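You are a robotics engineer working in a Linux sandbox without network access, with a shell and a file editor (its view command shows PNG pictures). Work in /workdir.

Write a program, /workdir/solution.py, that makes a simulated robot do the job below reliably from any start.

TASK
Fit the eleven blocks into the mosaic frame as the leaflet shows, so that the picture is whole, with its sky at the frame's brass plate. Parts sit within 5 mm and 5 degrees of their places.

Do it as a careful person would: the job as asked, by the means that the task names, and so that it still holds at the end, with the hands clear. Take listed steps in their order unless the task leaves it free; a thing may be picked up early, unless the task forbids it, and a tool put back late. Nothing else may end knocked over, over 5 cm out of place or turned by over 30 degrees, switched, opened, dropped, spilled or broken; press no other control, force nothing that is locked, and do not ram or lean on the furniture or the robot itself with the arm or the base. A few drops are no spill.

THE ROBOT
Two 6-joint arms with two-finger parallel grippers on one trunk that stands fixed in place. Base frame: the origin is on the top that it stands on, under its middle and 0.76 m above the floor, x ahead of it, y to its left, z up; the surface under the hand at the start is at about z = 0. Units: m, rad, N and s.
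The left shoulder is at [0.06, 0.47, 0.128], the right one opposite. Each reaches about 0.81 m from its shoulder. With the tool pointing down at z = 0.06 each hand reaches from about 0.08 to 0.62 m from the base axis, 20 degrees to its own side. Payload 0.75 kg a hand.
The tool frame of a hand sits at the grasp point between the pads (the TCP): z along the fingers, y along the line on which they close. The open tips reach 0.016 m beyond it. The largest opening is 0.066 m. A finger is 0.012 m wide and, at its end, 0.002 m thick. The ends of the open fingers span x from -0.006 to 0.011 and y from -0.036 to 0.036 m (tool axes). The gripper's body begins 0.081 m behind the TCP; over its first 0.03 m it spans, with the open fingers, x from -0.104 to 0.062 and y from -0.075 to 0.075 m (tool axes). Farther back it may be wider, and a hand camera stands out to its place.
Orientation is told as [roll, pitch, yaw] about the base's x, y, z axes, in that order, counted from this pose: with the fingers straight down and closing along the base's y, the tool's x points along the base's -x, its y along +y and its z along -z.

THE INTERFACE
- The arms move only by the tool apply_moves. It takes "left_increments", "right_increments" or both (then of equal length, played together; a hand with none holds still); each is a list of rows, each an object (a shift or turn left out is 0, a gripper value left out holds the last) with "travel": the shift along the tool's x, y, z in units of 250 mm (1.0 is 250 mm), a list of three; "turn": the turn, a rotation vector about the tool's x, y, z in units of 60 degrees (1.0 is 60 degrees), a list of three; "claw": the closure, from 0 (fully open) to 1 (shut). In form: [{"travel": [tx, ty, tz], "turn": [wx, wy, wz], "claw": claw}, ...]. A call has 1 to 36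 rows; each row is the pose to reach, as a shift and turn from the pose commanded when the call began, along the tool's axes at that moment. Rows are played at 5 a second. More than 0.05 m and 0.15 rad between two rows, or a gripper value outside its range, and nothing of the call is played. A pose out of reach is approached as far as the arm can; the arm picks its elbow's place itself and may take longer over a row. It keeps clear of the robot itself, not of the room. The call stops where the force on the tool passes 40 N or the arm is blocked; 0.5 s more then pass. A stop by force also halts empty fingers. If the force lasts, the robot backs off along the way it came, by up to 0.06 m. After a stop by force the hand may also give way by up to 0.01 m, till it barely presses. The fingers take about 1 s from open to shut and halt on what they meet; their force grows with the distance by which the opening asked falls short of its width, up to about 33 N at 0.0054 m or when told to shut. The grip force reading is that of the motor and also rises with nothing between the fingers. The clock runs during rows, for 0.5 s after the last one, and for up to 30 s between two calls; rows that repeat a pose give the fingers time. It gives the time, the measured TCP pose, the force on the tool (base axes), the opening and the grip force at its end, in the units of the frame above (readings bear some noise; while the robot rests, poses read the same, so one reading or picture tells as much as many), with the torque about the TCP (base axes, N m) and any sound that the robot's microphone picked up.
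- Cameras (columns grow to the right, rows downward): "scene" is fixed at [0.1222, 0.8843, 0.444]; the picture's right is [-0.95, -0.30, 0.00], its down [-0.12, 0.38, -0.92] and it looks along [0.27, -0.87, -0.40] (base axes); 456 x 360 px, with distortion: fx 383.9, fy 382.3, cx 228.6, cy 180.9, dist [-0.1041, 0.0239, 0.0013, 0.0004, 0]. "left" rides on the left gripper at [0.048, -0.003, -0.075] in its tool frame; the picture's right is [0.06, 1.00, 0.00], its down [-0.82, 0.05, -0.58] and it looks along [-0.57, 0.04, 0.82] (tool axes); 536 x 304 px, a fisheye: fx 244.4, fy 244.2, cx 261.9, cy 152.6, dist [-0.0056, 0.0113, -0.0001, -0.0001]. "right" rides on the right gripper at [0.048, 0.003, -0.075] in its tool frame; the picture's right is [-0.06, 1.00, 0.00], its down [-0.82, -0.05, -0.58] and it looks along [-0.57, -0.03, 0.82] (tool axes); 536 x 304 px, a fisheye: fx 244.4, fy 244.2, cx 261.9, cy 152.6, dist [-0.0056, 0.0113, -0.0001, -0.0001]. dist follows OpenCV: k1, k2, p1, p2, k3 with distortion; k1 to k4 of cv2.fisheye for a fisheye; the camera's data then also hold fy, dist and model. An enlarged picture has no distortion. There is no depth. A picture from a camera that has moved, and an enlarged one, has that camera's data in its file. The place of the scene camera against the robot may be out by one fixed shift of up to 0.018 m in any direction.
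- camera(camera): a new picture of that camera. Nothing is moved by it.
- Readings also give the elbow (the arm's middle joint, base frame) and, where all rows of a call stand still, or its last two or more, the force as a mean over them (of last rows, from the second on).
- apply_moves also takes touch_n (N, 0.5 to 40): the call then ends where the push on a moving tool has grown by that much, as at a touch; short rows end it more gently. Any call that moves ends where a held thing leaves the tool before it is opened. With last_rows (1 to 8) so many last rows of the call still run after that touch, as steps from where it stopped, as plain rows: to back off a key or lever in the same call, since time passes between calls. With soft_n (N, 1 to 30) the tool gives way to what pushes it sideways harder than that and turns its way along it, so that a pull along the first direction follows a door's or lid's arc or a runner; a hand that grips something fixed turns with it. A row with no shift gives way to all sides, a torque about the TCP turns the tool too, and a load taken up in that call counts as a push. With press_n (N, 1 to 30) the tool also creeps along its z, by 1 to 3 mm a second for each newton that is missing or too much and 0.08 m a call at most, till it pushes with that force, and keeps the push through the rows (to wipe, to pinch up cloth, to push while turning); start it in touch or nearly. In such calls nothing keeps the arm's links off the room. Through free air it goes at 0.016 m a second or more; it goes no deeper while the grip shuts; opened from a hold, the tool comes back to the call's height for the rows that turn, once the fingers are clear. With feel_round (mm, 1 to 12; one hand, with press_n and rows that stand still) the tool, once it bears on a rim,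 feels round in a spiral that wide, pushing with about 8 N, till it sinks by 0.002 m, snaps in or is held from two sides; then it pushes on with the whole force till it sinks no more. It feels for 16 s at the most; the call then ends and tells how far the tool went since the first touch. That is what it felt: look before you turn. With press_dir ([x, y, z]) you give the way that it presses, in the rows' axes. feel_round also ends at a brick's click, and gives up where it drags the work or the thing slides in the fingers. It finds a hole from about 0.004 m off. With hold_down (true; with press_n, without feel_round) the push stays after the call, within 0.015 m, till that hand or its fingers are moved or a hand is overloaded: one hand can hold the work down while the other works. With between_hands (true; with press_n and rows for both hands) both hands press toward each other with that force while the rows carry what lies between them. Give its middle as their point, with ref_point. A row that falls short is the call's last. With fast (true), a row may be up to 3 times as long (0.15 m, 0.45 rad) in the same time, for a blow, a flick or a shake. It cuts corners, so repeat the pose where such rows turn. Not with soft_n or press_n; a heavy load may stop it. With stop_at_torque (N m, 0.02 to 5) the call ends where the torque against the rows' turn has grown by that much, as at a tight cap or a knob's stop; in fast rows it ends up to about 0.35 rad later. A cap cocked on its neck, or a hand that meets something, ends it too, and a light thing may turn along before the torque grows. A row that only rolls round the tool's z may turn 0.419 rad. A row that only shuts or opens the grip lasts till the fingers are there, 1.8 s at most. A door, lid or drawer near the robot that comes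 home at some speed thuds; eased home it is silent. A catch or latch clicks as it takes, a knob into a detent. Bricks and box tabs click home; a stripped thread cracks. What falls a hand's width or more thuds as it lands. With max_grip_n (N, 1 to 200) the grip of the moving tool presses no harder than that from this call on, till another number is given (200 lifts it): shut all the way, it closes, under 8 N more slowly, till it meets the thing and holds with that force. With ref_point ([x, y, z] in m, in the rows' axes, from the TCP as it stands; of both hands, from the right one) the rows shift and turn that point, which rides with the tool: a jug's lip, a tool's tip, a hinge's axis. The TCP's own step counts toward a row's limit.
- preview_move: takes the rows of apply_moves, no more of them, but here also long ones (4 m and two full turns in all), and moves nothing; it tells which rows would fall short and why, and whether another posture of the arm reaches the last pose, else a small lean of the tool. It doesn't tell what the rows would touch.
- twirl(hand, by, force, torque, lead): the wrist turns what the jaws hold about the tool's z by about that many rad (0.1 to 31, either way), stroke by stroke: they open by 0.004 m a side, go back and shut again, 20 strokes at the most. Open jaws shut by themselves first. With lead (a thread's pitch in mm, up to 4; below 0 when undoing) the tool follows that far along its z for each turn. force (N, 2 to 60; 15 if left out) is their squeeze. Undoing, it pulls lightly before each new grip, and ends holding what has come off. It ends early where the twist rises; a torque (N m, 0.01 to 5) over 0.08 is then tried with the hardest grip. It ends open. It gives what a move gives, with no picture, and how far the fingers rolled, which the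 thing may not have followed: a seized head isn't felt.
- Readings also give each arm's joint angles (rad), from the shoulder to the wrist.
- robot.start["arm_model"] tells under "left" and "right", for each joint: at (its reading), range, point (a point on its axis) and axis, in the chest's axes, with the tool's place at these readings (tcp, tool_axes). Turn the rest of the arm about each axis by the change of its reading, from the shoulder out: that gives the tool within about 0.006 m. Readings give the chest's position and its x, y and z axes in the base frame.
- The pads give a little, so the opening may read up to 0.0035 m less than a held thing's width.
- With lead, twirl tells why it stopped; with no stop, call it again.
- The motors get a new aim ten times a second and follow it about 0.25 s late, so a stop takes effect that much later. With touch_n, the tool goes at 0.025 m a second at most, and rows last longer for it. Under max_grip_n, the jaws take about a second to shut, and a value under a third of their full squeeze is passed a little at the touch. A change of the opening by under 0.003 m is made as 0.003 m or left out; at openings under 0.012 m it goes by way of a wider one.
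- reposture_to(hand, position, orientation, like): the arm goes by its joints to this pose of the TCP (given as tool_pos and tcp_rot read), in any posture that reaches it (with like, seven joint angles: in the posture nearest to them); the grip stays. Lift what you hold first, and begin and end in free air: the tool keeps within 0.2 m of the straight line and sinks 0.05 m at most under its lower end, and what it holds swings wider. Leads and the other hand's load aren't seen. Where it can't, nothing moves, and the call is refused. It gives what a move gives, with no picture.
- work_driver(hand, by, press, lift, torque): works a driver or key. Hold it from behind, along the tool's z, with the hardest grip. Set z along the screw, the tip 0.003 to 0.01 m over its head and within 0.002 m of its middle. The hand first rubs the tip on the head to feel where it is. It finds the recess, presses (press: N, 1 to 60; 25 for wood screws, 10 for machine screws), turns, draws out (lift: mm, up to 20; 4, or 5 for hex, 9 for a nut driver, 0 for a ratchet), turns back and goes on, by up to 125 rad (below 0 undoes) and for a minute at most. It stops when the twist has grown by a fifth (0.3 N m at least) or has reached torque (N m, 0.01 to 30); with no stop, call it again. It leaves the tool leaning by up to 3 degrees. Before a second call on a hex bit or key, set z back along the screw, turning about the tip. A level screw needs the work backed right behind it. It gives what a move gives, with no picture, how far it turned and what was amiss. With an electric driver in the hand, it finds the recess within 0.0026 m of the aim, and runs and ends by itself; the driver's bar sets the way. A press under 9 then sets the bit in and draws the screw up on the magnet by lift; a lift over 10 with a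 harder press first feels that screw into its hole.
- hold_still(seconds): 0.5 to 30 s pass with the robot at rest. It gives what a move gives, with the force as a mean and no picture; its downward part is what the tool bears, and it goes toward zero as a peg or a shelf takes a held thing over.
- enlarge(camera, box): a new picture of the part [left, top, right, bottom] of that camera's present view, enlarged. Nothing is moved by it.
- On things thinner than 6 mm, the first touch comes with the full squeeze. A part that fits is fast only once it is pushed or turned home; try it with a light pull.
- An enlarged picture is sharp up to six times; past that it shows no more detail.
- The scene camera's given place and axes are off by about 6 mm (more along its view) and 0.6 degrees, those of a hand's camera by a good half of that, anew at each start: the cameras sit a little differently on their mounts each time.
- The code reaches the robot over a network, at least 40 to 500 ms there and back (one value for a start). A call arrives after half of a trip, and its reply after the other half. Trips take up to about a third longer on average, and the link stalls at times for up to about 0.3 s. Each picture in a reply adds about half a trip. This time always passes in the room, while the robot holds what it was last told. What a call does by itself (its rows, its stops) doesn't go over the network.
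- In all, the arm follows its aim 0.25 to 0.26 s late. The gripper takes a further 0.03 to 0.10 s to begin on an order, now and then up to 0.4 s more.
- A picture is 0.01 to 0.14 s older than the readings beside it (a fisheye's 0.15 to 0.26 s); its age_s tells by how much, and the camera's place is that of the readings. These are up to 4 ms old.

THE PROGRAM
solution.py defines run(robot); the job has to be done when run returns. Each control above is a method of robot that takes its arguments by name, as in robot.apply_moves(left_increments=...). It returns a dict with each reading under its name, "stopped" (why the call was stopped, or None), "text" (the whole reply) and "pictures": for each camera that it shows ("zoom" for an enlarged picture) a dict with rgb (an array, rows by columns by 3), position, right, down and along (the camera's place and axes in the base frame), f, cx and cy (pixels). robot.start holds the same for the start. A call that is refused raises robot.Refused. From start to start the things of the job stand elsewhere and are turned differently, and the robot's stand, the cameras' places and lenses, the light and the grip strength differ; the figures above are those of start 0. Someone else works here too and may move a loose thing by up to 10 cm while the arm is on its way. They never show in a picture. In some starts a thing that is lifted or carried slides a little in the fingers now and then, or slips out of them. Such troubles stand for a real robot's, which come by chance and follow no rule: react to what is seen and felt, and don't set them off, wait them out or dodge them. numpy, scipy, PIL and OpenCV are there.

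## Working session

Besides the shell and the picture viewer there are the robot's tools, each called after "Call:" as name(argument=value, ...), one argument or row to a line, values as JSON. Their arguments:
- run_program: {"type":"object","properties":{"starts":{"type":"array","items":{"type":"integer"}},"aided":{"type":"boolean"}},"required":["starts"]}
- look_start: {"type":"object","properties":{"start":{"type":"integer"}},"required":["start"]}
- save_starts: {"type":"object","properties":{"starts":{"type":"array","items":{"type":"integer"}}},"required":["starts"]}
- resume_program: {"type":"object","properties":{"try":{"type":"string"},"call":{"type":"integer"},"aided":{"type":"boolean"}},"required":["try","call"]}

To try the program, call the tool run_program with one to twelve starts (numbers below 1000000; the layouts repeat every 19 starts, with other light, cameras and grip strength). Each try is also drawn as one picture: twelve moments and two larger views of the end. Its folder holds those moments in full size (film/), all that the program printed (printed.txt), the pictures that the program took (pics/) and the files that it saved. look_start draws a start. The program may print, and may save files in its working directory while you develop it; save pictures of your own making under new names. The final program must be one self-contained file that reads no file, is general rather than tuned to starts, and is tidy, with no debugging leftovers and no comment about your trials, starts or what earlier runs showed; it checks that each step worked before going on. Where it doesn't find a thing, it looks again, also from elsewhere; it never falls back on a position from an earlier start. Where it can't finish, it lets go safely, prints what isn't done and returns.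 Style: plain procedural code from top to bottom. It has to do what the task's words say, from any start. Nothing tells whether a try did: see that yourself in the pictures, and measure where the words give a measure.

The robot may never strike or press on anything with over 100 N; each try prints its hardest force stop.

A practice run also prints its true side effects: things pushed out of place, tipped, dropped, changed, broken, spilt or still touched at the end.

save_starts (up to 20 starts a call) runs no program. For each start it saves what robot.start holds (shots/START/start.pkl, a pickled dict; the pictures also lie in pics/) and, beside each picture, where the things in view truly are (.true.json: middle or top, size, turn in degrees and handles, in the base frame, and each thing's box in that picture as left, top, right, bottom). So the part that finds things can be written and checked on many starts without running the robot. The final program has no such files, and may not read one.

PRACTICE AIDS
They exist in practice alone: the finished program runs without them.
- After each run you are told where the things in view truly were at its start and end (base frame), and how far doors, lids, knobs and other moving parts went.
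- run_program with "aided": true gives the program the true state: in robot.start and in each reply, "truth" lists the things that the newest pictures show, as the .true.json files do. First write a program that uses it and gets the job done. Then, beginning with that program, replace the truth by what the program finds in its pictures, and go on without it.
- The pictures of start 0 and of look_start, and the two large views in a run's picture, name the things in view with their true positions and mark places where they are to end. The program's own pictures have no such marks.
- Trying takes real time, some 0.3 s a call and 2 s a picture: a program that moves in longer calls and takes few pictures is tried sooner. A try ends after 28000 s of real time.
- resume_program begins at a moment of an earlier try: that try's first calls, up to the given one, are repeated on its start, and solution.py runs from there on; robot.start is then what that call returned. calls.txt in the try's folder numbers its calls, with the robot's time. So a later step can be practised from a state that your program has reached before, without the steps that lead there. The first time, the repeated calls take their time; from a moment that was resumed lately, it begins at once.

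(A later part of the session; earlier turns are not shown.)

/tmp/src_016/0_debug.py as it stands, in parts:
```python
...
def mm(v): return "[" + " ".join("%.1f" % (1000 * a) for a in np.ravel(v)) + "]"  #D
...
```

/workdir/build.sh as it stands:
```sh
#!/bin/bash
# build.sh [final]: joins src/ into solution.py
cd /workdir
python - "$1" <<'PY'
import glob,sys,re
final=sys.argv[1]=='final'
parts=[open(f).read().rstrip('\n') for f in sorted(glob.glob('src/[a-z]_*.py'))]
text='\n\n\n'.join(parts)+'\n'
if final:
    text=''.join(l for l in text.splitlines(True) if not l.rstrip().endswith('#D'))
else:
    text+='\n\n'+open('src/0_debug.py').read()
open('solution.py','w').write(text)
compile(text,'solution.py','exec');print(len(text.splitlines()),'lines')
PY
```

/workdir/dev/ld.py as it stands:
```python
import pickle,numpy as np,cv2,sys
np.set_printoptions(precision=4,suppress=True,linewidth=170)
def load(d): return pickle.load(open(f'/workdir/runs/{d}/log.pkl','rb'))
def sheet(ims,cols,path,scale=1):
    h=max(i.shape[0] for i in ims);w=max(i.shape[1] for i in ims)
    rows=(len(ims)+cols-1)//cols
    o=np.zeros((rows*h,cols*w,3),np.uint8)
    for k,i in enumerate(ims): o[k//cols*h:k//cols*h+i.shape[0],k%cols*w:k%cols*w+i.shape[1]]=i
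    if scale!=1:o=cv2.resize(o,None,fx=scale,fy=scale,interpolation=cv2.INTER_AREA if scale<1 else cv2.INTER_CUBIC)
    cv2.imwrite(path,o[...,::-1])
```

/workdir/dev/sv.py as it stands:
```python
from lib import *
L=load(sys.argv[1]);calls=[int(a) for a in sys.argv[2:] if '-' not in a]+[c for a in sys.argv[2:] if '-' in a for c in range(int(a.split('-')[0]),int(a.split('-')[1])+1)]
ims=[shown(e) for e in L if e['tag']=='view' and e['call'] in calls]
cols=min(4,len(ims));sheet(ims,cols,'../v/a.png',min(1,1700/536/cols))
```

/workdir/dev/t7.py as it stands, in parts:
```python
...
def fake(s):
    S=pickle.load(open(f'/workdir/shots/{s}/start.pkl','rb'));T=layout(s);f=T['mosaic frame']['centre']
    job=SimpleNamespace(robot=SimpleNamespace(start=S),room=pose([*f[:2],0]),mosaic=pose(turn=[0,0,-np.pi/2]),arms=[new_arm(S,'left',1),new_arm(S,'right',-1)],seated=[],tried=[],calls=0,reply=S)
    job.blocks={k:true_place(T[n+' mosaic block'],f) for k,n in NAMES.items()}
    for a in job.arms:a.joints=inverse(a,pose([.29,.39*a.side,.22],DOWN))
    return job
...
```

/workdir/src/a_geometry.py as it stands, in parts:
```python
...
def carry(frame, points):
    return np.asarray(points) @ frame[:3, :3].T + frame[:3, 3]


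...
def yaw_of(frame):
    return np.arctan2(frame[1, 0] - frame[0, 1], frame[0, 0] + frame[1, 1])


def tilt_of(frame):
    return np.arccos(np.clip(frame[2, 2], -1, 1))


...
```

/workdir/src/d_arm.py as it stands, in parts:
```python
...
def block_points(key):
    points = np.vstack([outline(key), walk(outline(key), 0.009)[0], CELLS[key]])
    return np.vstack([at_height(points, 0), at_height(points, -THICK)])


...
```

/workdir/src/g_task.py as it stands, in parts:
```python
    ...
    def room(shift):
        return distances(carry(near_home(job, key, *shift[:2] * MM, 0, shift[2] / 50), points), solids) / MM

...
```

```bash
cd /workdir && ls runs | tail -8; ls runs/017_start1; cat runs/017_start1/printed.txt | head -40; grep -v "inch" runs/017_start1/say.txt | cut -c1-200 | sed -n 1,200p | grep -n -E "stroke|pressed|dragged|sight m|SETBACK|END" | head -80; cat dev/lib.py
```

```text
016_start0
016_start2
016_start8
017_start1
017_start13
017_start15
017_start3
017_start8
calls.txt
film
film.png
log.pkl
pics
printed.txt
say.txt
solution.py
148 SETBACK the middling block is not where it was
381 END Sh
98:135 252s stroke m right cost 1.89 spot [0.0 14.0] shift [-72.6 33.7 6.0] axis [ 0.56 -0.32 -0.77] x [ 0.66 -0.38  0.64]
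99:139 268s   sight m free 0.69 level 0.33 tilt 36.1 0.0
100:139 268s   sight m 0.69 moved [4.7 -7.8 3.4 -14.3 113.7 -8.9] off [-2.7 -5.8 2.5] yaw -1.9 tilt 36.1/39
101:143 276s   pressed [0.9 0.9 0.7 -0.9 -11.2 -2.5] [-6.4, -0.9, 16.1]
102:144 280s   dragged [-72.2 33.7 -0.5 2.0 1.2 1.5] [5.6, 4.3, -4.4]
103:148 285s   sight m free 0.24 level 0.13 tilt 25.5 0.0
104:148 285s   sight m 0.24 moved [-21.1 44.5 1.5 -450.9 -804.9 -50.0] off [-89.0 68.4 9.0] yaw -12.6 tilt 25.5/39
105:148 285s SETBACK the middling block is not where it was
107:156 306s stroke m right cost 1.92 spot [0.0 14.0] shift [-72.0 34.8 1.0] axis [ 0.56 -0.32 -0.77] x [ 0.66 -0.38  0.64]
108:159 321s   sight m free 0.67 level 0.25 tilt 36.5 0.0
109:159 321s   sight m 0.67 moved [6.3 -0.1 -0.5 9.1 19.6 -6.3] off [-3.6 -5.6 3.7] yaw -2.0 tilt 36.5/39
110:163 329s   pressed [1.6 0.7 -0.2 3.4 -11.4 -0.2] [-3.6, 1.0, 11.7]
111:164 334s   dragged [-71.6 34.3 -5.8 0.2 1.3 2.6] [5.9, 5.1, -5.4]
112:168 338s   sight m free 0.25 level 0.19 tilt 20.9 0.0
113:168 338s   sight m 0.25 moved [-19.9 48.6 -13.1 18.0 -284.9 -302.1] off [-92.8 78.3 -9.8] yaw -18.3 tilt 20.9/39
114:168 338s SETBACK the middling block is not where it was
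116:176 359s stroke m right cost 1.86 spot [0.0 14.0] shift [-72.0 34.8 0.0] axis [ 0.56 -0.32 -0.77] x [ 0.66 -0.38  0.64]
117:179 374s   sight m free 0.69 level 0.26 tilt 36.0 0.0
118:179 374s   sight m 0.69 moved [7.5 -0.3 -2.1 2.3 9.1 -7.9] off [-3.1 -5.9 2.8] yaw -2.0 tilt 36.0/39
119:182 382s   pressed [1.2 2.0 0.7 5.7 -8.9 0.7] [-5.8, 1.2, 14.4]
120:183 386s   dragged [-72.7 34.6 -6.8 2.2 2.3 -1.2] [6.4, 6.0, -3.9]
121:187 390s   sight m free 0.25 level 0.14 tilt 20.0 0.0
122:187 390s   sight m 0.25 moved [-46.8 72.3 -14.5 -532.4 -883.3 -1087.9] off [-113.3 97.4 -13.0] yaw -69.3 tilt 20.0/39
123:187 390s SETBACK the middling block is not where it was
125:191 401s stroke m right cost 1.79 spot [0.0 14.0] shift [-72.1 34.8 0.0] axis [ 0.56 -0.32 -0.77] x [ 0.66 -0.38  0.64]
126:194 416s   sight m free 0.69 level 0.29 tilt 36.1 0.0
127:194 416s   sight m 0.69 moved [7.8 -1.2 -2.0 20.5 36.1 1.0] off [-2.1 -6.4 2.9] yaw -1.8 tilt 36.1/39
128:198 424s   pressed [1.3 -0.4 0.2 0.2 -9.3 -3.3] [-5.4, -2.4, 11.3]
129:199 428s   dragged [-72.0 34.8 -7.2 0.2 4.9 -2.6] [5.5, 5.2, -4.8]
130:203 433s   sight m free 0.23 level 0.07 tilt 25.7 0.0
131:203 433s   sight m 0.23 moved [-24.7 45.7 -0.4 -473.0 -766.8 -35.8] off [-93.0 69.9 1.6] yaw -12.0 tilt 25.7/39
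132:203 433s SETBACK the middling block is not where it was
134:211 453s stroke m right cost 1.83 spot [0.0 14.0] shift [-72.1 34.7 0.0] axis [ 0.56 -0.32 -0.77] x [ 0.66 -0.38  0.64]
135:214 468s   sight m free 0.67 level 0.28 tilt 36.5 0.0
136:214 468s   sight m 0.67 moved [7.1 -0.2 -1.2 7.8 14.9 -6.9] off [-3.3 -6.2 3.5] yaw -2.4 tilt 36.5/39
137:218 477s   pressed [1.1 0.2 -0.2 0.2 -9.3 -2.3] [-2.5, 0.2, 12.2]
138:219 481s   dragged [-73.3 34.3 -7.4 1.7 0.3 -2.6] [5.8, 6.0, -3.8]
139:223 485s   sight m free 0.24 level 0.15 tilt 18.0 0.0
140:223 485s   sight m 0.24 moved [-43.4 72.6 -11.4 -649.3 -657.1 -936.6] off [-112.6 97.2 -9.4] yaw -64.2 tilt 18.0/38
141:223 485s SETBACK the middling block is not where it was
143:227 496s stroke m right cost 1.72 spot [0.0 14.0] shift [-72.0 35.0 -3.0] axis [ 0.56 -0.32 -0.77] x [ 0.66 -0.38  0.64]
144:230 511s   sight m free 0.70 level 0.30 tilt 35.4 0.0
145:230 511s   sight m 0.7 moved [8.8 -1.6 -4.1 20.5 24.0 6.5] off [-2.8 -6.7 3.4] yaw -1.8 tilt 35.4/38
146:234 519s   pressed [2.0 0.4 -0.3 3.7 -14.1 3.9] [-1.8, 0.8, 11.2]
147:235 524s   dragged [-72.6 33.6 -9.5 -0.7 1.4 -9.7] [5.3, 6.3, -3.9]
148:239 528s   sight m free 0.28 level 0.12 tilt 15.7 0.0
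149:239 528s   sight m 0.28 moved [-46.2 70.7 -11.9 -487.8 -801.7 -1074.0] off [-113.8 96.6 -13.0] yaw -67.4 tilt 15.7/37
150:239 528s SETBACK the middling block is not where it was
152:243 538s stroke m right cost 1.72 spot [0.0 14.0] shift [-72.1 34.7 1.0] axis [ 0.56 -0.32 -0.77] x [ 0.66 -0.38  0.64]
153:246 552s   sight m free 0.70 level 0.33 tilt 35.0 0.0
154:246 552s   sight m 0.7 moved [7.7 -1.0 -1.3 30.2 27.3 7.2] off [-2.4 -6.1 2.8] yaw -1.6 tilt 35.0/37
155:250 560s   pressed [1.5 -0.2 0.4 -3.5 -14.5 3.7] [-2.3, -0.2, 11.7]
156:251 564s   dragged [-72.9 35.3 -5.9 -0.0 1.6 2.7] [5.1, 6.2, -5.1]
157:255 569s   sight m free 0.24 level 0.19 tilt 32.7 0.0
158:255 569s   sight m 0.24 moved [-72.1 112.6 0.3 91.0 128.3 2817.2] off [-136.1 138.6 4.8] yaw 161.8 tilt 32.7/37
159:255 569s SETBACK the middling block is not where it was
161:263 589s stroke m right cost 1.77 spot [0.0 14.0] shift [-72.2 34.5 4.0] axis [ 0.56 -0.32 -0.77] x [ 0.66 -0.38  0.64]
162:266 604s   sight m free 0.71 level 0.34 tilt 34.7 0.0
163:266 604s   sight m 0.71 moved [5.7 -0.6 1.8 13.5 21.2 3.0] off [-2.6 -6.4 3.5] yaw -1.8 tilt 34.7/37
164:270 611s   pressed [1.5 0.7 0.8 1.3 -14.9 2.7] [-2.0, 0.0, 11.3]
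165:271 616s   dragged [-72.6 34.6 -3.1 0.3 -0.3 -4.7] [5.4, 5.2, -5.1]
166:275 620s   sight m free 0.25 level 0.15 tilt 33.4 0.0
167:275 620s   sight m 0.25 moved [-72.6 114.9 -6.2 63.8 125.4 2849.4] off [-136.7 140.7 1.2] yaw 163.3 tilt 33.4/37
168:275 620s SETBACK the middling block is not where it was
170:279 631s stroke m right cost 1.69 spot [0.0 14.0] shift [-72.0 34.9 -2.0] axis [ 0.56 -0.32 -0.77] x [ 0.66 -0.38  0.64]
171:282 644s   sight m free 0.71 level 0.33 tilt 34.8 0.0
172:282 644s   sight m 0.71 moved [8.9 -1.3 -3.7 27.2 19.1 2.0] off [-2.5 -5.8 3.9] yaw -1.6 tilt 34.8/37
173:286 652s   pressed [1.8 1.0 0.0 1.0 -12.0 -1.4] [-2.3, -0.6, 11.1]
174:287 656s   dragged [-71.7 35.3 -8.4 2.1 2.4 -0.2] [5.8, 4.8, -4.9]
175:291 660s   sight m free 0.26 level 0.16 tilt 17.1 0.0
176:291 660s   sight m 0.26 moved [-46.7 70.9 -13.6 -477.2 -824.1 -1120.7] off [-113.8 97.6 -13.1] yaw -69.4 tilt 17.1/37
177:291 660s SETBACK the middling block is not where it was
179:295 671s stroke m right cost 1.67 spot [0.0 14.0] shift [-72.0 34.8 -1.0] axis [ 0.56 -0.32 -0.77] x [ 0.66 -0.38  0.64]
180:298 684s   sight m free 0.71 level 0.32 tilt 34.5 0.0
181:298 684s   sight m 0.71 moved [8.6 -1.3 -3.3 14.8 20.5 -0.5] off [-2.5 -5.6 3.6] yaw -1.7 tilt 34.5/37
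182:302 692s   pressed [1.8 -0.1 0.2 -2.0 -10.5 3.3] [-2.4, 0.6, 13.2]
183:303 696s   dragged [-73.2 35.3 -7.9 0.3 -0.1 -2.3] [5.1, 6.6, -4.8]
184:307 700s   sight m free 0.23 level 0.23 tilt 7.6 0.0
185:307 700s   sight m 0.23 moved [-80.7 35.0 12.6 6.4 -601.6 38.6] off [-149.6 63.2 13.5] yaw 0.6 tilt 0.0/37
186:307 700s SETBACK the middling block is not where it was
import pickle,time,sys,os,glob
for _f in sorted(glob.glob('/workdir/src/[a-z]_*.py'))+['/workdir/src/0_debug.py']: exec(compile(open(_f).read(),_f,'exec'))
from ld import load,sheet
campose=read_camera;readpose=read_tool
def draw(im,view,key,place,col,camera=None):
    camera=view.camera if camera is None else camera
    if key in NAMES: cv2.polylines(im,[np.int32(np.clip(project(view,carry(inv(camera)@place,at_height(outline(key),0))),-9999,9999)*16)],True,col,1,cv2.LINE_AA,4)
    else:
        for x,y in ((98.5,84.5),(112.5,98.5)):
            for a in project(view,carry(inv(camera)@place,at_height(walk(rectangle(-x,x,-y,y)*MM,.004)[0],RIM_Z))):cv2.circle(im,tuple(np.int32(np.clip(a,-9,999))),1,col,-1)
def start_of(d): return pickle.load(open('/workdir/shots/%d/start.pkl'%(int(d.split('start')[1])%19),'rb'))
def view_of(e,lens=None):
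    v=new_view(e['picture'],e['camera']);hide_fingers(v,e['mount'],e['width'])
    vv,u=(np.indices(v.hidden.shape)-v.centre[::-1,None,None])/v.f;s=np.hypot(u,vv)+1e-9
    v.hidden[np.abs(152.6+244.4*np.arctan(s)*vv/s-152)>152]=1
    return v
MOS=pose(turn=[0,0,-np.pi/2])
def shown(e):
    v=view_of(e);im=e['picture']['rgb'].copy();im[v.hidden>0]//=2
    for k,p in e['found'].items():
        if p is not None:draw(im,v,k,p,(255,0,255),e['frame_fit'].camera if 'frame_fit' in e and not e['held'] and e.get('frame_ok') else None)
    if 'frame_fit' in e:
        r=e['frame_fit']
        for k,p in r.places.items():draw(im,v,k,p,(0,255,0),r.camera)
    cv2.putText(im,'%d %s %s'%(e['call'],e['hand'],e['held'] or ''),(5,22),0,.7,(255,255,0),2);return im
```

```bash
cd /workdir/dev && python sv.py 017_start1 139 148 159 168 && grep -E "^ *(13[5-9]|14[0-9]) " ../runs/017_start1/calls.txt | cut -c1-300; python - <<'E'
import json
T={}
for c in ('scene','left','right'):
    for t in json.load(open(f'/workdir/shots/1/pics/000_{c}.true.json'))['things']:T[t['name']]=t
for k,t in T.items():print(k,{a:b for a,b in t.items() if a not in('name','box')})
E
```

```text
135 252.1 s enlarge
136 260.2 s apply_moves
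137 264.9 s apply_moves
138 267.8 s apply_moves
139 268.0 s enlarge
140 271.1 s apply_moves
141 273.0 s apply_moves
142 274.1 s apply_moves
143 275.9 s apply_moves
144 280.4 s apply_moves
145 281.5 s apply_moves
146 282.6 s apply_moves
147 284.7 s apply_moves
148 284.9 s enlarge
149 287.8 s apply_moves
square mosaic block {'centre': [0.279, -0.428, 0.015], 'size': [0.055, 0.055, 0.02], 'yaw': 165.0, 'tilt': 9, 'foot_top_z': [0.0, 0.03]}
short mosaic block {'centre': [0.365, -0.362, 0.019], 'size': [0.027, 0.055, 0.02], 'yaw': -102.0, 'tilt': 0, 'foot_top_z': [0.009, 0.029]}
middling mosaic block {'centre': [0.479, -0.317, 0.015], 'size': [0.027, 0.083, 0.02], 'yaw': 0.0, 'tilt': 33, 'foot_top_z': [-0.001, 0.031]}
corner mosaic block {'centre': [0.267, -0.269, 0.019], 'size': [0.055, 0.055, 0.02], 'yaw': -126.0, 'tilt': 0, 'foot_top_z': [0.009, 0.029]}
hook mosaic block {'centre': [0.292, -0.185, 0.019], 'size': [0.055, 0.083, 0.02], 'yaw': -89.0, 'tilt': 0, 'foot_top_z': [0.009, 0.029]}
tee mosaic block {'centre': [0.419, 0.17, 0.019], 'size': [0.055, 0.083, 0.02], 'yaw': 95.0, 'tilt': 0, 'foot_top_z': [0.009, 0.029]}
notched mosaic block {'centre': [0.275, 0.28, 0.019], 'size': [0.055, 0.083, 0.02], 'yaw': -67.0, 'tilt': 0, 'foot_top_z': [0.009, 0.029]}
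thick mosaic block {'centre': [0.431, -0.208, 0.019], 'size': [0.055, 0.083, 0.02], 'yaw': 72.0, 'tilt': 0, 'foot_top_z': [0.009, 0.029]}
long mosaic block {'centre': [0.269, 0.395, 0.019], 'size': [0.111, 0.027, 0.02], 'yaw': 45.0, 'tilt': 0, 'foot_top_z': [0.009, 0.029]}
zigzag mosaic block {'centre': [0.275, 0.176, 0.019], 'size': [0.055, 0.083, 0.02], 'yaw': -65.0, 'tilt': 0, 'foot_top_z': [0.009, 0.029]}
boot mosaic block {'centre': [0.408, 0.273, 0.019], 'size': [0.055, 0.083, 0.02], 'yaw': 90.0, 'tilt': 0, 'foot_top_z': [0.009, 0.029]}
drying box door {'centre': [0.501, -0.226, 0.127], 'handles': [[0.46, -0.336, 0.127]], 'moves': 'turns', 'axis': [0.0, 0.0, -1.0], 'pivot': [0.496, -0.082, 0.016], 'now': -0.0, 'shut_open': [0.0, 110.0]}
mosaic leaflet {'centre': [0.555, 0.18, 0.143], 'size': [0.42, 0.145, 0.287], 'yaw': -90.0, 'tilt': 0, 'foot_top_z': [0.0, 0.287]}
drying box knob {'centre': [0.494, -0.404, 0.08], 'handles': [[0.49, -0.404, 0.08]], 'moves': 'turns', 'axis': [1.0, 0.0, 0.0], 'pivot': [0.51, -0.404, 0.08], 'now': -35.0, 'shut_open': [-35.0, 35.0]}
mosaic frame {'centre': [0.35, 0.0, 0.021], 'size': [0.225, 0.197, 0.024], 'yaw': -90.0, 'tilt': 0, 'foot_top_z': [0.009, 0.034]}
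mosaic work board {'centre': [0.35, 0.0, 0.008], 'size': [0.8, 0.24, 0.016], 'yaw': -90.0, 'tilt': 0, 'foot_top_z': [0.0, 0.016]}
```

View /workdir/v/a.png

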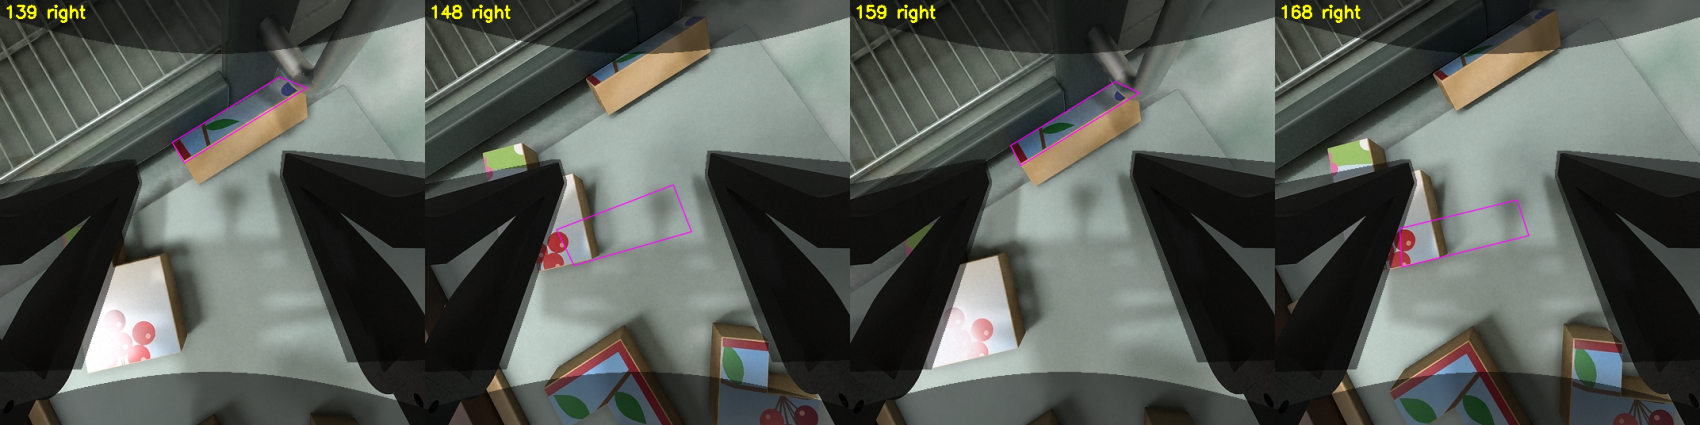

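```bash
cd /workdir && cat > solution.py <<'E'
import numpy as np
from scipy.spatial.transform import Rotation as R
from PIL import Image
DOWN=np.diag([-1.,1,-1])
def run(robot):
    r=robot.start
    Rt=R.from_euler('xyz',r['right_tcp_rot']).as_matrix()@DOWN
    def show(r,i):
        p=robot.enlarge(camera='right',box=[100,0,430,304])
        t={t['name']:t for t in p.get('truth',[])}
        m=t.get('middling mosaic block',{});b=t.get('mosaic work board',{})
        print(i,r['right_tool_pos'],r['right_wrist_force'],m.get('centre'),m.get('tilt'),m.get('yaw'),b.get('centre'))
        Image.fromarray(p['pictures']['zoom']['rgb']).save('z%02d.png'%i)
    show(r,0)
    for i in range(1,11):
        d=Rt.T@np.array([-.0036,.0017,0])
        r=robot.apply_moves(right_increments=[dict(travel=(d/.25).tolist())]*2)
        show(r,i)
E
grep -E "stroke|pressed|dragged" runs/017_start3/say.txt runs/017_start13/say.txt runs/017_start8/say.txt | cut -c1-190
```

```text
runs/017_start3/say.txt:288 484s stroke P right cost 1.0 spot [14.0 0.0] shift [-79.4 -9.7 0.0] axis [ 0.43 -0.25 -0.87] x [ 0.75 -0.43  0.5 ]
runs/017_start3/say.txt:294 498s   pressed [2.3 1.4 0.5 3.7 -12.8 7.2] [0.6, 2.9, 13.9]
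runs/017_start3/say.txt:295 502s   dragged [-73.7 -9.5 0.3 13.6 -15.0 1.1] [7.1, 7.2, 2.7]
runs/017_start3/say.txt:336 552s stroke m left cost 0.42 spot [0.0 -28.0] shift [0.0 -10.4 0.0] axis [ 0.  0. -1.] x [-0. -1.  0.]
runs/017_start3/say.txt:345 572s   pressed [0.2 -1.3 0.8 -5.7 -2.4 2.5] [8.2, -11.7, 4.7]
runs/017_start3/say.txt:346 574s   dragged [2.8 -9.6 0.5 -4.8 -9.9 4.5] [-8.3, 14.1, 5.2]
runs/017_start3/say.txt:350 578s stroke m left cost 0.45 spot [0.0 -28.0] shift [0.0 -7.6 0.0] axis [-0.15 -0.27 -0.95] x [-0.48 -0.82  0.31]
runs/017_start3/say.txt:357 590s   pressed [0.9 -1.6 0.0 -4.8 -2.8 -0.9] [3.5, -3.5, 12.5]
runs/017_start3/say.txt:358 592s   dragged [3.3 -6.9 0.4 -5.5 -5.0 4.1] [-7.9, 11.3, 5.4]
runs/017_start3/say.txt:391 632s stroke N left cost 0.0 spot [14.0 -28.0] shift [-0.0 9.3 -0.0] axis [ 0.  0. -1.] x [-1.  0.  0.]
runs/017_start3/say.txt:397 642s   pressed [1.0 -0.3 0.6 -4.3 -0.9 -1.0] [1.4, -2.3, 15.1]
runs/017_start3/say.txt:398 643s   dragged [-1.1 5.4 0.8 -14.8 -10.1 -5.9] [4.9, -12.1, 2.9]
runs/017_start13/say.txt:116 256s stroke m right cost 0.56 spot [0.0 0.0] shift [-30.9 16.4 -1.0] axis [ 0.27 -0.15 -0.95] x [ 0.82 -0.48  0.31]
runs/017_start13/say.txt:124 278s   pressed [1.8 0.6 0.9 3.3 -11.6 0.8] [-1.3, -1.6, 13.1]
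runs/017_start13/say.txt:125 281s   dragged [-24.8 14.6 1.5 13.1 -21.0 -4.0] [5.6, 2.1, 3.6]
runs/017_start13/say.txt:129 286s stroke m right cost 0.45 spot [0.0 0.0] shift [-34.6 5.2 -1.0] axis [ 0.15 -0.27 -0.95] x [0.87 0.5  0.  ]
runs/017_start13/say.txt:135 300s   pressed [0.5 0.7 -0.6 -1.6 -6.5 -1.2] [-1.9, 1.9, 15.2]
runs/017_start13/say.txt:136 303s   dragged [-29.5 4.9 -0.1 8.4 -20.3 -4.3] [8.8, 4.3, 5.4]
runs/017_start13/say.txt:318 599s stroke m left cost 0.45 spot [0.0 -28.0] shift [0.0 -9.9 0.0] axis [-0.15 -0.27 -0.95] x [-0.48 -0.82  0.31]
runs/017_start13/say.txt:326 617s   pressed [1.2 -1.3 0.9 -8.6 -3.7 -0.2] [1.9, -2.2, 14.5]
runs/017_start13/say.txt:327 619s   dragged [4.5 -9.8 1.4 -12.7 -9.5 6.6] [-7.5, 10.7, 7.6]
runs/017_start13/say.txt:331 624s stroke m left cost 0.45 spot [0.0 -28.0] shift [0.0 -8.5 0.0] axis [-0.15 -0.27 -0.95] x [-0.48 -0.82  0.31]
runs/017_start13/say.txt:336 634s   pressed [0.8 -1.1 0.5 -8.8 -4.2 -2.3] [2.1, -0.4, 12.4]
runs/017_start13/say.txt:337 635s   dragged [3.8 -9.0 0.6 -7.8 -7.7 6.1] [-7.9, 10.4, 5.9]
runs/017_start13/say.txt:375 688s stroke N left cost 0.0 spot [14.0 -28.0] shift [-0.0 9.5 -0.0] axis [ 0.  0. -1.] x [-1.  0.  0.]
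runs/017_start13/say.txt:382 701s   pressed [0.5 -1.3 0.7 -5.3 -2.6 0.2] [1.1, -1.7, 15.7]
runs/017_start13/say.txt:383 702s   dragged [-1.4 5.5 0.9 -14.0 -3.7 -7.6] [6.1, -11.6, 3.5]
runs/017_start8/say.txt:268 412s stroke m right cost 0.0 spot [0.0 -28.0] shift [0.0 -9.9 0.0] axis [ 0.  0. -1.] x [-1.  0.  0.]
runs/017_start8/say.txt:274 422s   pressed [0.1 0.8 -0.3 0.8 -1.9 0.6] [0.0, -0.2, 15.4]
runs/017_start8/say.txt:275 424s   dragged [-1.5 -5.5 -0.0 18.9 -5.1 2.0] [4.6, 11.4, 2.4]
runs/017_start8/say.txt:310 472s stroke N left cost 0.0 spot [14.0 -28.0] shift [-0.0 8.8 -0.0] axis [ 0.  0. -1.] x [-1.  0.  0.]
runs/017_start8/say.txt:316 482s   pressed [0.0 -1.7 1.5 -11.8 -3.7 -3.2] [1.3, -2.4, 16.6]
runs/017_start8/say.txt:317 483s   dragged [-1.0 3.9 1.7 -20.0 -8.3 -4.9] [3.7, -13.7, 3.3]
```

Call:
resume_program(
  try="017_start1",
  call=143,
  aided=true,
)

```text
start 1: the program ran to its end; ended at 292 s after 21 calls; force stops 0; side effects: mosaic middling is still touched; picture: runs/018_start1/film.png
truly, at the start (base frame, m): square mosaic block middle [0.279, -0.428, 0.015], turned 165.0 degrees; short mosaic block middle [0.365, -0.362, 0.019], turned -102.0 degrees; middling mosaic block middle [0.479, -0.317, 0.015], turned 0.0 degrees; corner mosaic block middle [0.267, -0.269, 0.019], turned -126.0 degrees; hook mosaic block middle [0.292, -0.185, 0.019], turned -89.0 degrees; tee mosaic block middle [0.419, 0.17, 0.019], turned 95.0 degrees; notched mosaic block middle [0.275, 0.28, 0.019], turned -67.0 degrees; thick mosaic block middle [0.431, -0.208, 0.019], turned 72.0 degrees; long mosaic block middle [0.269, 0.395, 0.019], turned 45.0 degrees; zigzag mosaic block middle [0.275, 0.176, 0.019], turned -65.0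 degrees; boot mosaic block middle [0.408, 0.273, 0.019], turned 90.0 degrees; drying box door middle [0.501, -0.226, 0.127], turned to -0.0 degrees (shut 0.0, open 110.0); mosaic leaflet middle [0.555, 0.18, 0.143], turned -90.0 degrees; drying box knob middle [0.494, -0.404, 0.08], turned to -35.0 degrees (shut -35.0, open 35.0); mosaic frame middle [0.35, 0.0, 0.021], turned -90.0 degrees; mosaic work board middle [0.35, 0.0, 0.008], turned -90.0 degrees
truly, at the end (base frame, m): square mosaic block middle [0.409, 0.075, 0.031], turned -90.0 degrees; short mosaic block middle [0.409, 0.033, 0.031], turned -90.0 degrees; middling mosaic block middle [0.47, -0.315, 0.02], turned 2.0 degrees; corner mosaic block middle [0.269, -0.266, 0.019], turned -126.0 degrees; hook mosaic block middle [0.294, -0.182, 0.019], turned -89.0 degrees; tee mosaic block middle [0.421, 0.173, 0.019], turned 95.0 degrees; notched mosaic block middle [0.277, 0.283, 0.019], turned -67.0 degrees; thick mosaic block middle [0.432, -0.205, 0.019], turned 72.0 degrees; long mosaic block middle [0.271, 0.398, 0.019], turned 45.0 degrees; zigzag mosaic block middle [0.277, 0.179, 0.019], turned -65.0 degrees; boot mosaic block middle [0.41, 0.276, 0.019], turned 90.0 degrees; drying box door middle [0.501, -0.226, 0.127], turned to -0.0 degrees (shut 0.0, open 110.0); drying box knob middle [0.494, -0.404, 0.08], turned to -35.0 degrees (shut -35.0, open 35.0); paint cup middle [0.42, 0.45, 0.03], turned -90.0 degrees; drying box cord middle [0.471, -0.54, 0.031]; glue bowl middle [0.42, 0.565, 0.021], turned -90.0 degrees
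truly, parts that move: drying box door turns from 0 (shut) to 110 (open) degrees: -0 at the start, -0 to -0 on the way, -0 at the end; drying box knob turns from -35 (shut) to 35 (open) degrees: -35 at the start, -35 to -35 on the way, -35 at the end
0 [0.4836, -0.2841, 0.0437] [-6.1, -0.7, 15.2] [0.481, -0.317, 0.015] 39 0.0 None
1 [0.4835, -0.2839, 0.0437] [0.3, 1.3, 12.2] [0.481, -0.316, 0.015] 38 0.0 None
2 [0.4832, -0.2837, 0.0436] [6.5, 2.2, 10.7] [0.481, -0.316, 0.015] 38 0.0 None
3 [0.4829, -0.2833, 0.0435] [12.7, 3.5, 7.9] [0.48, -0.316, 0.015] 37 0.0 None
4 [0.4816, -0.2835, 0.044] [14.7, 3.9, 7.3] [0.48, -0.316, 0.015] 37 0.0 None
5 [0.4792, -0.2836, 0.0451] [16.3, 3.2, 7.2] [0.48, -0.316, 0.016] 36 0.0 None
6 [0.4756, -0.2816, 0.0466] [14.6, 3.7, 7.9] [0.479, -0.316, 0.016] 35 1.0 None
7 [0.4741, -0.2814, 0.0473] [16.0, 1.9, 8.5] [0.479, -0.316, 0.016] 35 1.0 None
8 [0.4663, -0.2735, 0.0477] [8.5, 1.3, 10.2] [0.473, -0.316, 0.019] 0 1.0 None
9 [0.4629, -0.2727, 0.0476] [8.9, 1.4, 10.1] [0.472, -0.316, 0.019] 1 2.0 None
10 [0.4593, -0.2717, 0.0479] [8.7, 1.5, 11.1] [0.47, -0.315, 0.02] 4 2.0 None
```

```bash
cd /workdir && ls runs/018_start1 runs/018_start1/film && python - <<'E'
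import cv2,numpy as np
ims=[cv2.imread('runs/018_start1/z%02d.png'%i)[60:400,100:436] for i in (0,3,5,7,8,10)]
cv2.imwrite('v/a.png',np.vstack([np.hstack(ims[:3]),np.hstack(ims[3:])]))
E
```

```text
runs/018_start1:
calls.txt
film
film.png
pics
printed.txt
solution.py
z00.png
z01.png
z02.png
z03.png
z04.png
z05.png
z06.png
z07.png
z08.png
z09.png
z10.png

runs/018_start1/film:
00_0s.png
01_18s.png
02_32s.png
03_54s.png
04_91s.png
05_110s.png
06_138s.png
07_160s.png
08_189s.png
09_223s.png
10_248s.png
11_292s.png
```

View /workdir/v/a.png

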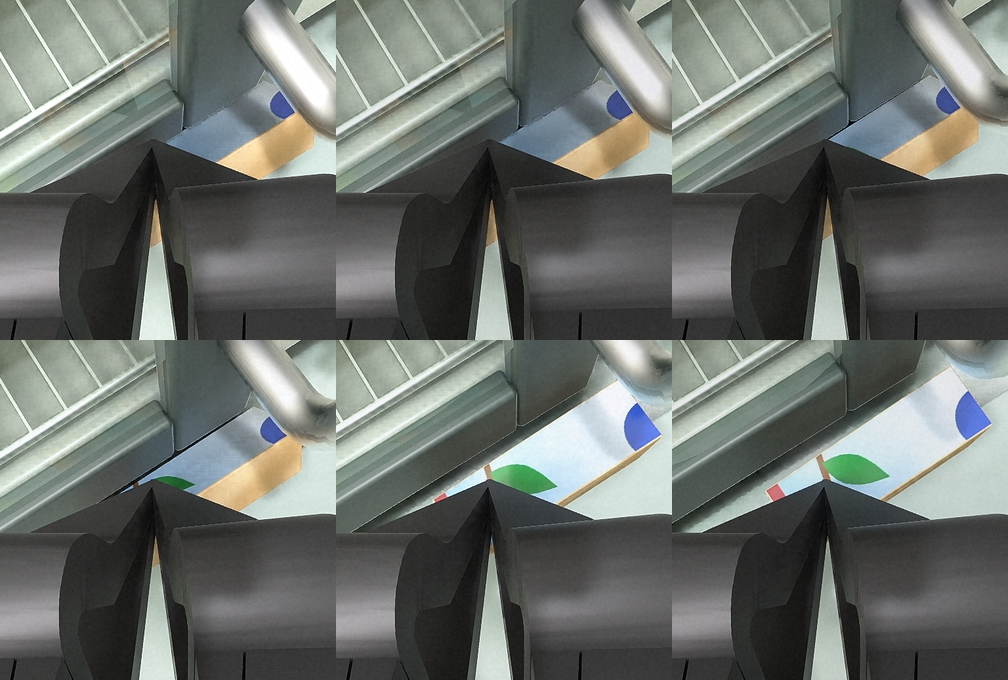

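```bash
cd /workdir && ./build.sh && cat runs/017_start15/printed.txt | head -20; grep -v "inch" runs/017_start15/say.txt | cut -c1-200 | grep -E "stroke|pressed|dragged| h |SETBACK|END" | head -50; cd dev; python - <<'E'
from t7 import *
for s in (1,3,7,13,14,15):
    job=fake(s)
    for k,p in job.blocks.items():
        if carry(p,block_points(k))[:,0].max()>0.11 and p[1,3]<-.1: print(s,mm(job.room[:2,3]),k,mm(p[:3,3]),round(np.degrees(yaw_of(p))),round(np.degrees(tilt_of(p))))
E
```

```text
1709 lines
58 SETBACK the short block can be neither gripped nor drawn
67 SETBACK out of the right arm's reach
68 SETBACK the short block can be neither gripped nor drawn
79 SETBACK out of the right arm's reach
80 SETBACK the short block can be neither gripped nor drawn
92 SETBACK out of the right arm's reach
93 SETBACK the short block can be neither gripped nor drawn
106 SETBACK out of the right arm's reach
107 SETBACK the short block can be neither gripped nor drawn
118 SETBACK out of the right arm's reach
119 SETBACK the short block can be neither gripped nor drawn
128 SETBACK out of the right arm's reach
129 END S
20 48s found h 0.83 off [-1.1 -1.7 3.8] yaw 1.8 tilt 1.3/0
58 130s SETBACK the short block can be neither gripped nor drawn
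60 154s found h 0.62 off [2.2 1.0 2.8] yaw 0.7 tilt 1.2/0
60 154s found h 0.62 off [-1.0 2.3 10.2] yaw 0.4 tilt 11.1/0
60 154s stroke h right cost 2.74 spot [0.0 -14.0] shift [-48.7 25.6 -10.0] axis [ 0.66 -0.38 -0.64] x [0.5  0.87 0.  ]
64 177s   sight h free 0.78 level 0.81 tilt 0.8 0.0
64 177s   sight h 0.81 moved [0.9 -1.4 -8.3 -159.0 -109.8 0.8] off [1.0 -0.7 1.7] yaw 0.4 tilt 0.0/0
67 183s SETBACK out of the right arm's reach
68 184s SETBACK the short block can be neither gripped nor drawn
73 215s found h 0.65 off [1.0 2.3 5.8] yaw 1.4 tilt 8.0/0
73 215s stroke h right cost 3.15 spot [0.0 -14.0] shift [-35.0 42.4 6.0] axis [ 0.66 -0.38 -0.64] x [-0.5  -0.87 -0.  ]
76 232s   sight h free 0.84 level 0.85 tilt 1.6 0.1
76 232s   sight h 0.85 moved [0.0 -1.1 -3.2 -137.3 -25.3 -32.1] off [1.3 -0.1 2.5] yaw -0.4 tilt 0.1/0
79 238s SETBACK out of the right arm's reach
80 239s SETBACK the short block can be neither gripped nor drawn
84 264s found h 0.63 off [1.5 1.0 4.3] yaw 0.6 tilt 0.9/0
84 264s found h 0.64 off [-1.8 3.0 12.1] yaw 0.3 tilt 14.0/0
84 264s SETBACK the short block can be neither gripped nor drawn
86 286s found h 0.63 off [1.0 1.1 5.3] yaw 0.5 tilt 2.5/0
86 286s stroke h right cost 3.13 spot [0.0 -14.0] shift [-35.0 42.4 6.0] axis [ 0.66 -0.38 -0.64] x [-0.5  -0.87 -0.  ]
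89 304s   sight h free 0.84 level 0.85 tilt 1.5 0.1
89 304s   sight h 0.85 moved [-0.8 -0.7 -2.6 -27.8 -36.1 -20.3] off [0.6 0.2 2.6] yaw -0.6 tilt 0.1/0
92 310s SETBACK out of the right arm's reach
93 312s SETBACK the short block can be neither gripped nor drawn
97 339s found h 0.62 off [1.8 0.9 3.9] yaw 0.5 tilt 0.6/0
97 339s SETBACK the short block can be neither gripped nor drawn
99 361s found h 0.63 off [1.4 1.0 5.0] yaw 0.7 tilt 1.1/0
99 361s found h 0.64 off [-0.8 2.3 10.1] yaw 0.5 tilt 9.9/0
99 361s stroke h right cost 2.97 spot [0.0 -14.0] shift [-48.7 25.6 -10.0] axis [ 0.66 -0.38 -0.64] x [0.5  0.87 0.  ]
103 384s   sight h free 0.79 level 0.82 tilt 0.5 0.0
103 384s   sight h 0.82 moved [0.8 -1.6 -8.0 -133.3 -108.3 -0.4] off [1.0 -0.6 2.0] yaw 0.4 tilt 0.0/0
106 390s SETBACK out of the right arm's reach
107 391s SETBACK the short block can be neither gripped nor drawn
112 423s found h 0.66 off [-1.4 2.7 11.3] yaw 1.0 tilt 13.0/0
112 423s stroke h right cost 2.61 spot [0.0 -14.0] shift [-34.8 42.6 6.0] axis [ 0.66 -0.38 -0.64] x [-0.5  -0.87 -0.  ]
115 440s   sight h free 0.84 level 0.84 tilt 1.5 0.1
115 440s   sight h 0.84 moved [1.3 -0.5 -8.5 -193.0 -122.0 -25.1] off [1.1 0.3 2.6] yaw -0.5 tilt 0.1/0
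118 446s SETBACK out of the right arm's reach
119 447s SETBACK the short block can be neither gripped nor drawn
123 473s found h 0.6 off [1.7 0.0 4.2] yaw -0.3 tilt 3.0/0
123 473s found h 0.62 off [-1.4 3.0 11.2] yaw 1.6 tilt 15.4/0
123 473s stroke h right cost 2.56 spot [0.0 -14.0] shift [-34.8 42.6 6.0] axis [ 0.66 -0.38 -0.64] x [-0.5  -0.87 -0.  ]
126 488s   sight h free 0.84 level 0.85 tilt 1.6 0.1
126 488s   sight h 0.85 moved [1.2 -0.5 -8.6 -237.1 -129.4 -34.3] off [1.1 0.2 2.2] yaw -0.3 tilt 0.1/0
128 493s SETBACK out of the right arm's reach
129 498s END S
1 [350.0 0.0] m [134.4 -317.0 23.4] 0 33
1 [350.0 0.0] P [81.0 -208.0 29.0] 72 0
3 [350.0 0.0] P [116.0 -178.0 29.0] -178 0
7 [350.0 0.0] m [117.0 -276.0 29.0] 178 0
14 [350.0 -50.0] m [122.9 -329.0 29.0] -161 5
14 [350.0 -50.0] P [86.0 -188.0 29.0] 103 0
15 [350.0 -100.0] h [117.0 -331.0 29.0] -88 0
```

```bash
cd /workdir/dev && python t10.py 2>&1 | cut -c1-170; python - <<'E'
import pickle,numpy as np
S=pickle.load(open('/workdir/shots/15/start.pkl','rb'))
print(np.round(S['arm_model']['right']['range'],2).tolist())
E
```

```text
[[ 0.0348995   0.99939083  0.          0.117     ]
 [-0.99939083  0.0348995   0.         -0.331     ]
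 [ 0.          0.          1.          0.029     ]
 [ 0.          0.          0.          1.        ]]
stroke h right cost 2.46 spot [0.0 -14.0] shift [-60.0 0.0 0.0] axis [ 0.38 -0.66 -0.64] x [0.87 0.5  0.  ]
namespace(arm=namespace(name='right', side=-1, shoulder=array([ 0.06  , -0.4702,  0.128 ]), upper=np.float64(0.30590681587699214), fore=np.float64(0.30000228332464407), h
         4.92853073e-02],
       [ 9.98250387e-01, -4.87676158e-02, -3.34347907e-02,
         2.52282960e-03],
       [-6.49297140e-04, -5.74467973e-01,  8.18526802e-01,
        -7.45396794e-02],
       [ 0.00000000e+00,  0.00000000e+00,  0.00000000e+00,
         1.00000000e+00]]), mount=array([[-5.91248171e-02, -8.17072988e-01, -5.73494541e-01,
         4.92853073e-02],
       [ 9.98250387e-01, -4.87676158e-02, -3.34347907e-02,
         2.52282960e-03],
       [-6.49297140e-04, -5.74467973e-01,  8.18526802e-01,
        -7.45396794e-02],
       [ 0.00000000e+00,  0.00000000e+00,  0.00000000e+00,
         1.00000000e+00]]), offsets=array([0., 0., 0., 0., 0., 0.]), fix=array([0., 0., 0., 0., 0., 0.]), width=0.0661, way=array([0., 0., 0., 0., 0., 0.]), stuck=array([
        0.33551234]), command=array([ 6.15112290e-01,  2.26882303e-01,  1.35780354e+00, -4.86092246e-04,
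        1.57189881e+00,  6.11061397e-01])), tool=array([[ 8.66025404e-01,  3.21393805e-01,  3.83022222e-01,
         9.41654576e-02],
       [ 5.00000000e-01, -5.56670399e-01, -6.63413948e-01,
        -3.23571945e-01],
       [ 8.32667268e-17,  7.66044443e-01, -6.42787610e-01,
         4.10738057e-02],
       [ 0.00000000e+00,  0.00000000e+00,  0.00000000e+00,
         1.00000000e+00]]), spot=array([ 0.   , -0.014,  0.   ]), shift=array([-0.06,  0.  ,  0.  ]))
0.035 inf
0.055 inf
0.08 inf
0.1 0.5002846308009324
50 180 90 [0.0 -14.0] [8.6 5.1] [ 1.11  1.01  0.15 -1.28 -0.07  0.88]
50 180 270 [0.0 -14.0] [8.6 5.1] [ 1.06  1.02  0.16 -1.21 -0.06  1.71]
58 180 180 [0.0 -14.0] [9.1 4.8] [ 1.06  1.06  0.1  -1.36  0.19 -0.01]
58 210 225 [0.0 -14.0] [4.1 2.9] [ 0.98  1.01  0.17 -0.6   0.38 -0.02]
58 180 135 [0.0 -14.0] [4.1 2.3] [ 1.09  1.06  0.09 -1.4   0.19  0.42]
58 180 225 [0.0 -14.0] [4.1 2.3] [ 1.03  1.06  0.1  -1.33  0.2   0.79]
50 180 180 [0.0 -14.0] [4.2 1.5] [ 1.09  1.01  0.17 -1.22 -0.09  0.15]
50 150 0 [0.0 -14.0] [1.3 2.2] [ 0.74  1.    0.33 -0.05  0.39  2.  ]
50 210 90 [0.0 -14.0] [2.0 1.2] [ 1.02  1.05  0.24 -0.37  0.23  2.09]
50 180 0 [0.0 -14.0] [1.2 3.6] [ 1.08  1.02  0.15 -1.25 -0.06  2.42]
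50 210 270 [0.0 -14.0] [3.7 1.2] [ 1.04  1.06  0.22 -0.41  0.22  0.43]
58 210 135 [0.0 -14.0] [13.1 0.6] [ 0.95  1.    0.19 -0.55  0.39  1.06]
50 210 45 [0.0 -14.0] [15.4 0.4] [ 1.03  1.05  0.23 -0.38  0.23  2.78]
50 150 315 [0.0 -14.0] [3.2 0.4] [ 0.74  1.    0.34 -0.04  0.39  2.78]
50 210 225 [0.0 -14.0] [10.2 0.3] [ 1.06  1.07  0.23 -0.39  0.21 -0.15]
50 150 135 [0.0 -14.0] [9.0 0.3] [ 0.76  1.01  0.33 -0.04  0.37 -0.14]
50 150 180 [0.0 -14.0] [2.7 0.2] [ 0.75  1.01  0.35 -0.03  0.38  0.63]
50 180 315 [0.0 -14.0] [13.1 0.2] [ 1.08  1.01  0.16 -1.24 -0.07  2.48]
50 180 45 [0.0 -14.0] [14.6 0.2] [ 1.09  1.01  0.16 -1.25 -0.07  1.63]
50 120 90 [0.0 -14.0] [0.1 3.1] [0.68 0.82 0.63 0.44 0.78 0.5 ]
50 210 0 [0.0 -14.0] [1.3 -0.2] [ 1.03  1.05  0.23 -0.39  0.23  2.  ]
58 210 45 [0.0 -14.0] [-0.3 3.7] [ 0.95  0.99  0.18 -0.58  0.4   2.59]
50 210 315 [0.0 -14.0] [14.9 -0.8] [ 1.03  1.05  0.23 -0.39  0.22  1.21]
50 150 45 [0.0 -14.0] [4.5 -0.8] [ 0.74  1.    0.33 -0.05  0.38  1.21]
50 180 225 [0.0 -14.0] [14.6 -1.1] [ 1.06  1.01  0.17 -1.18 -0.07  0.96]
[[-3.05, 3.05], [-1.82, 1.22], [0.0, 0.0], [0.03, 3.11], [-3.05, 3.05], [-1.83, 2.2], [-3.05, 3.05]]
```

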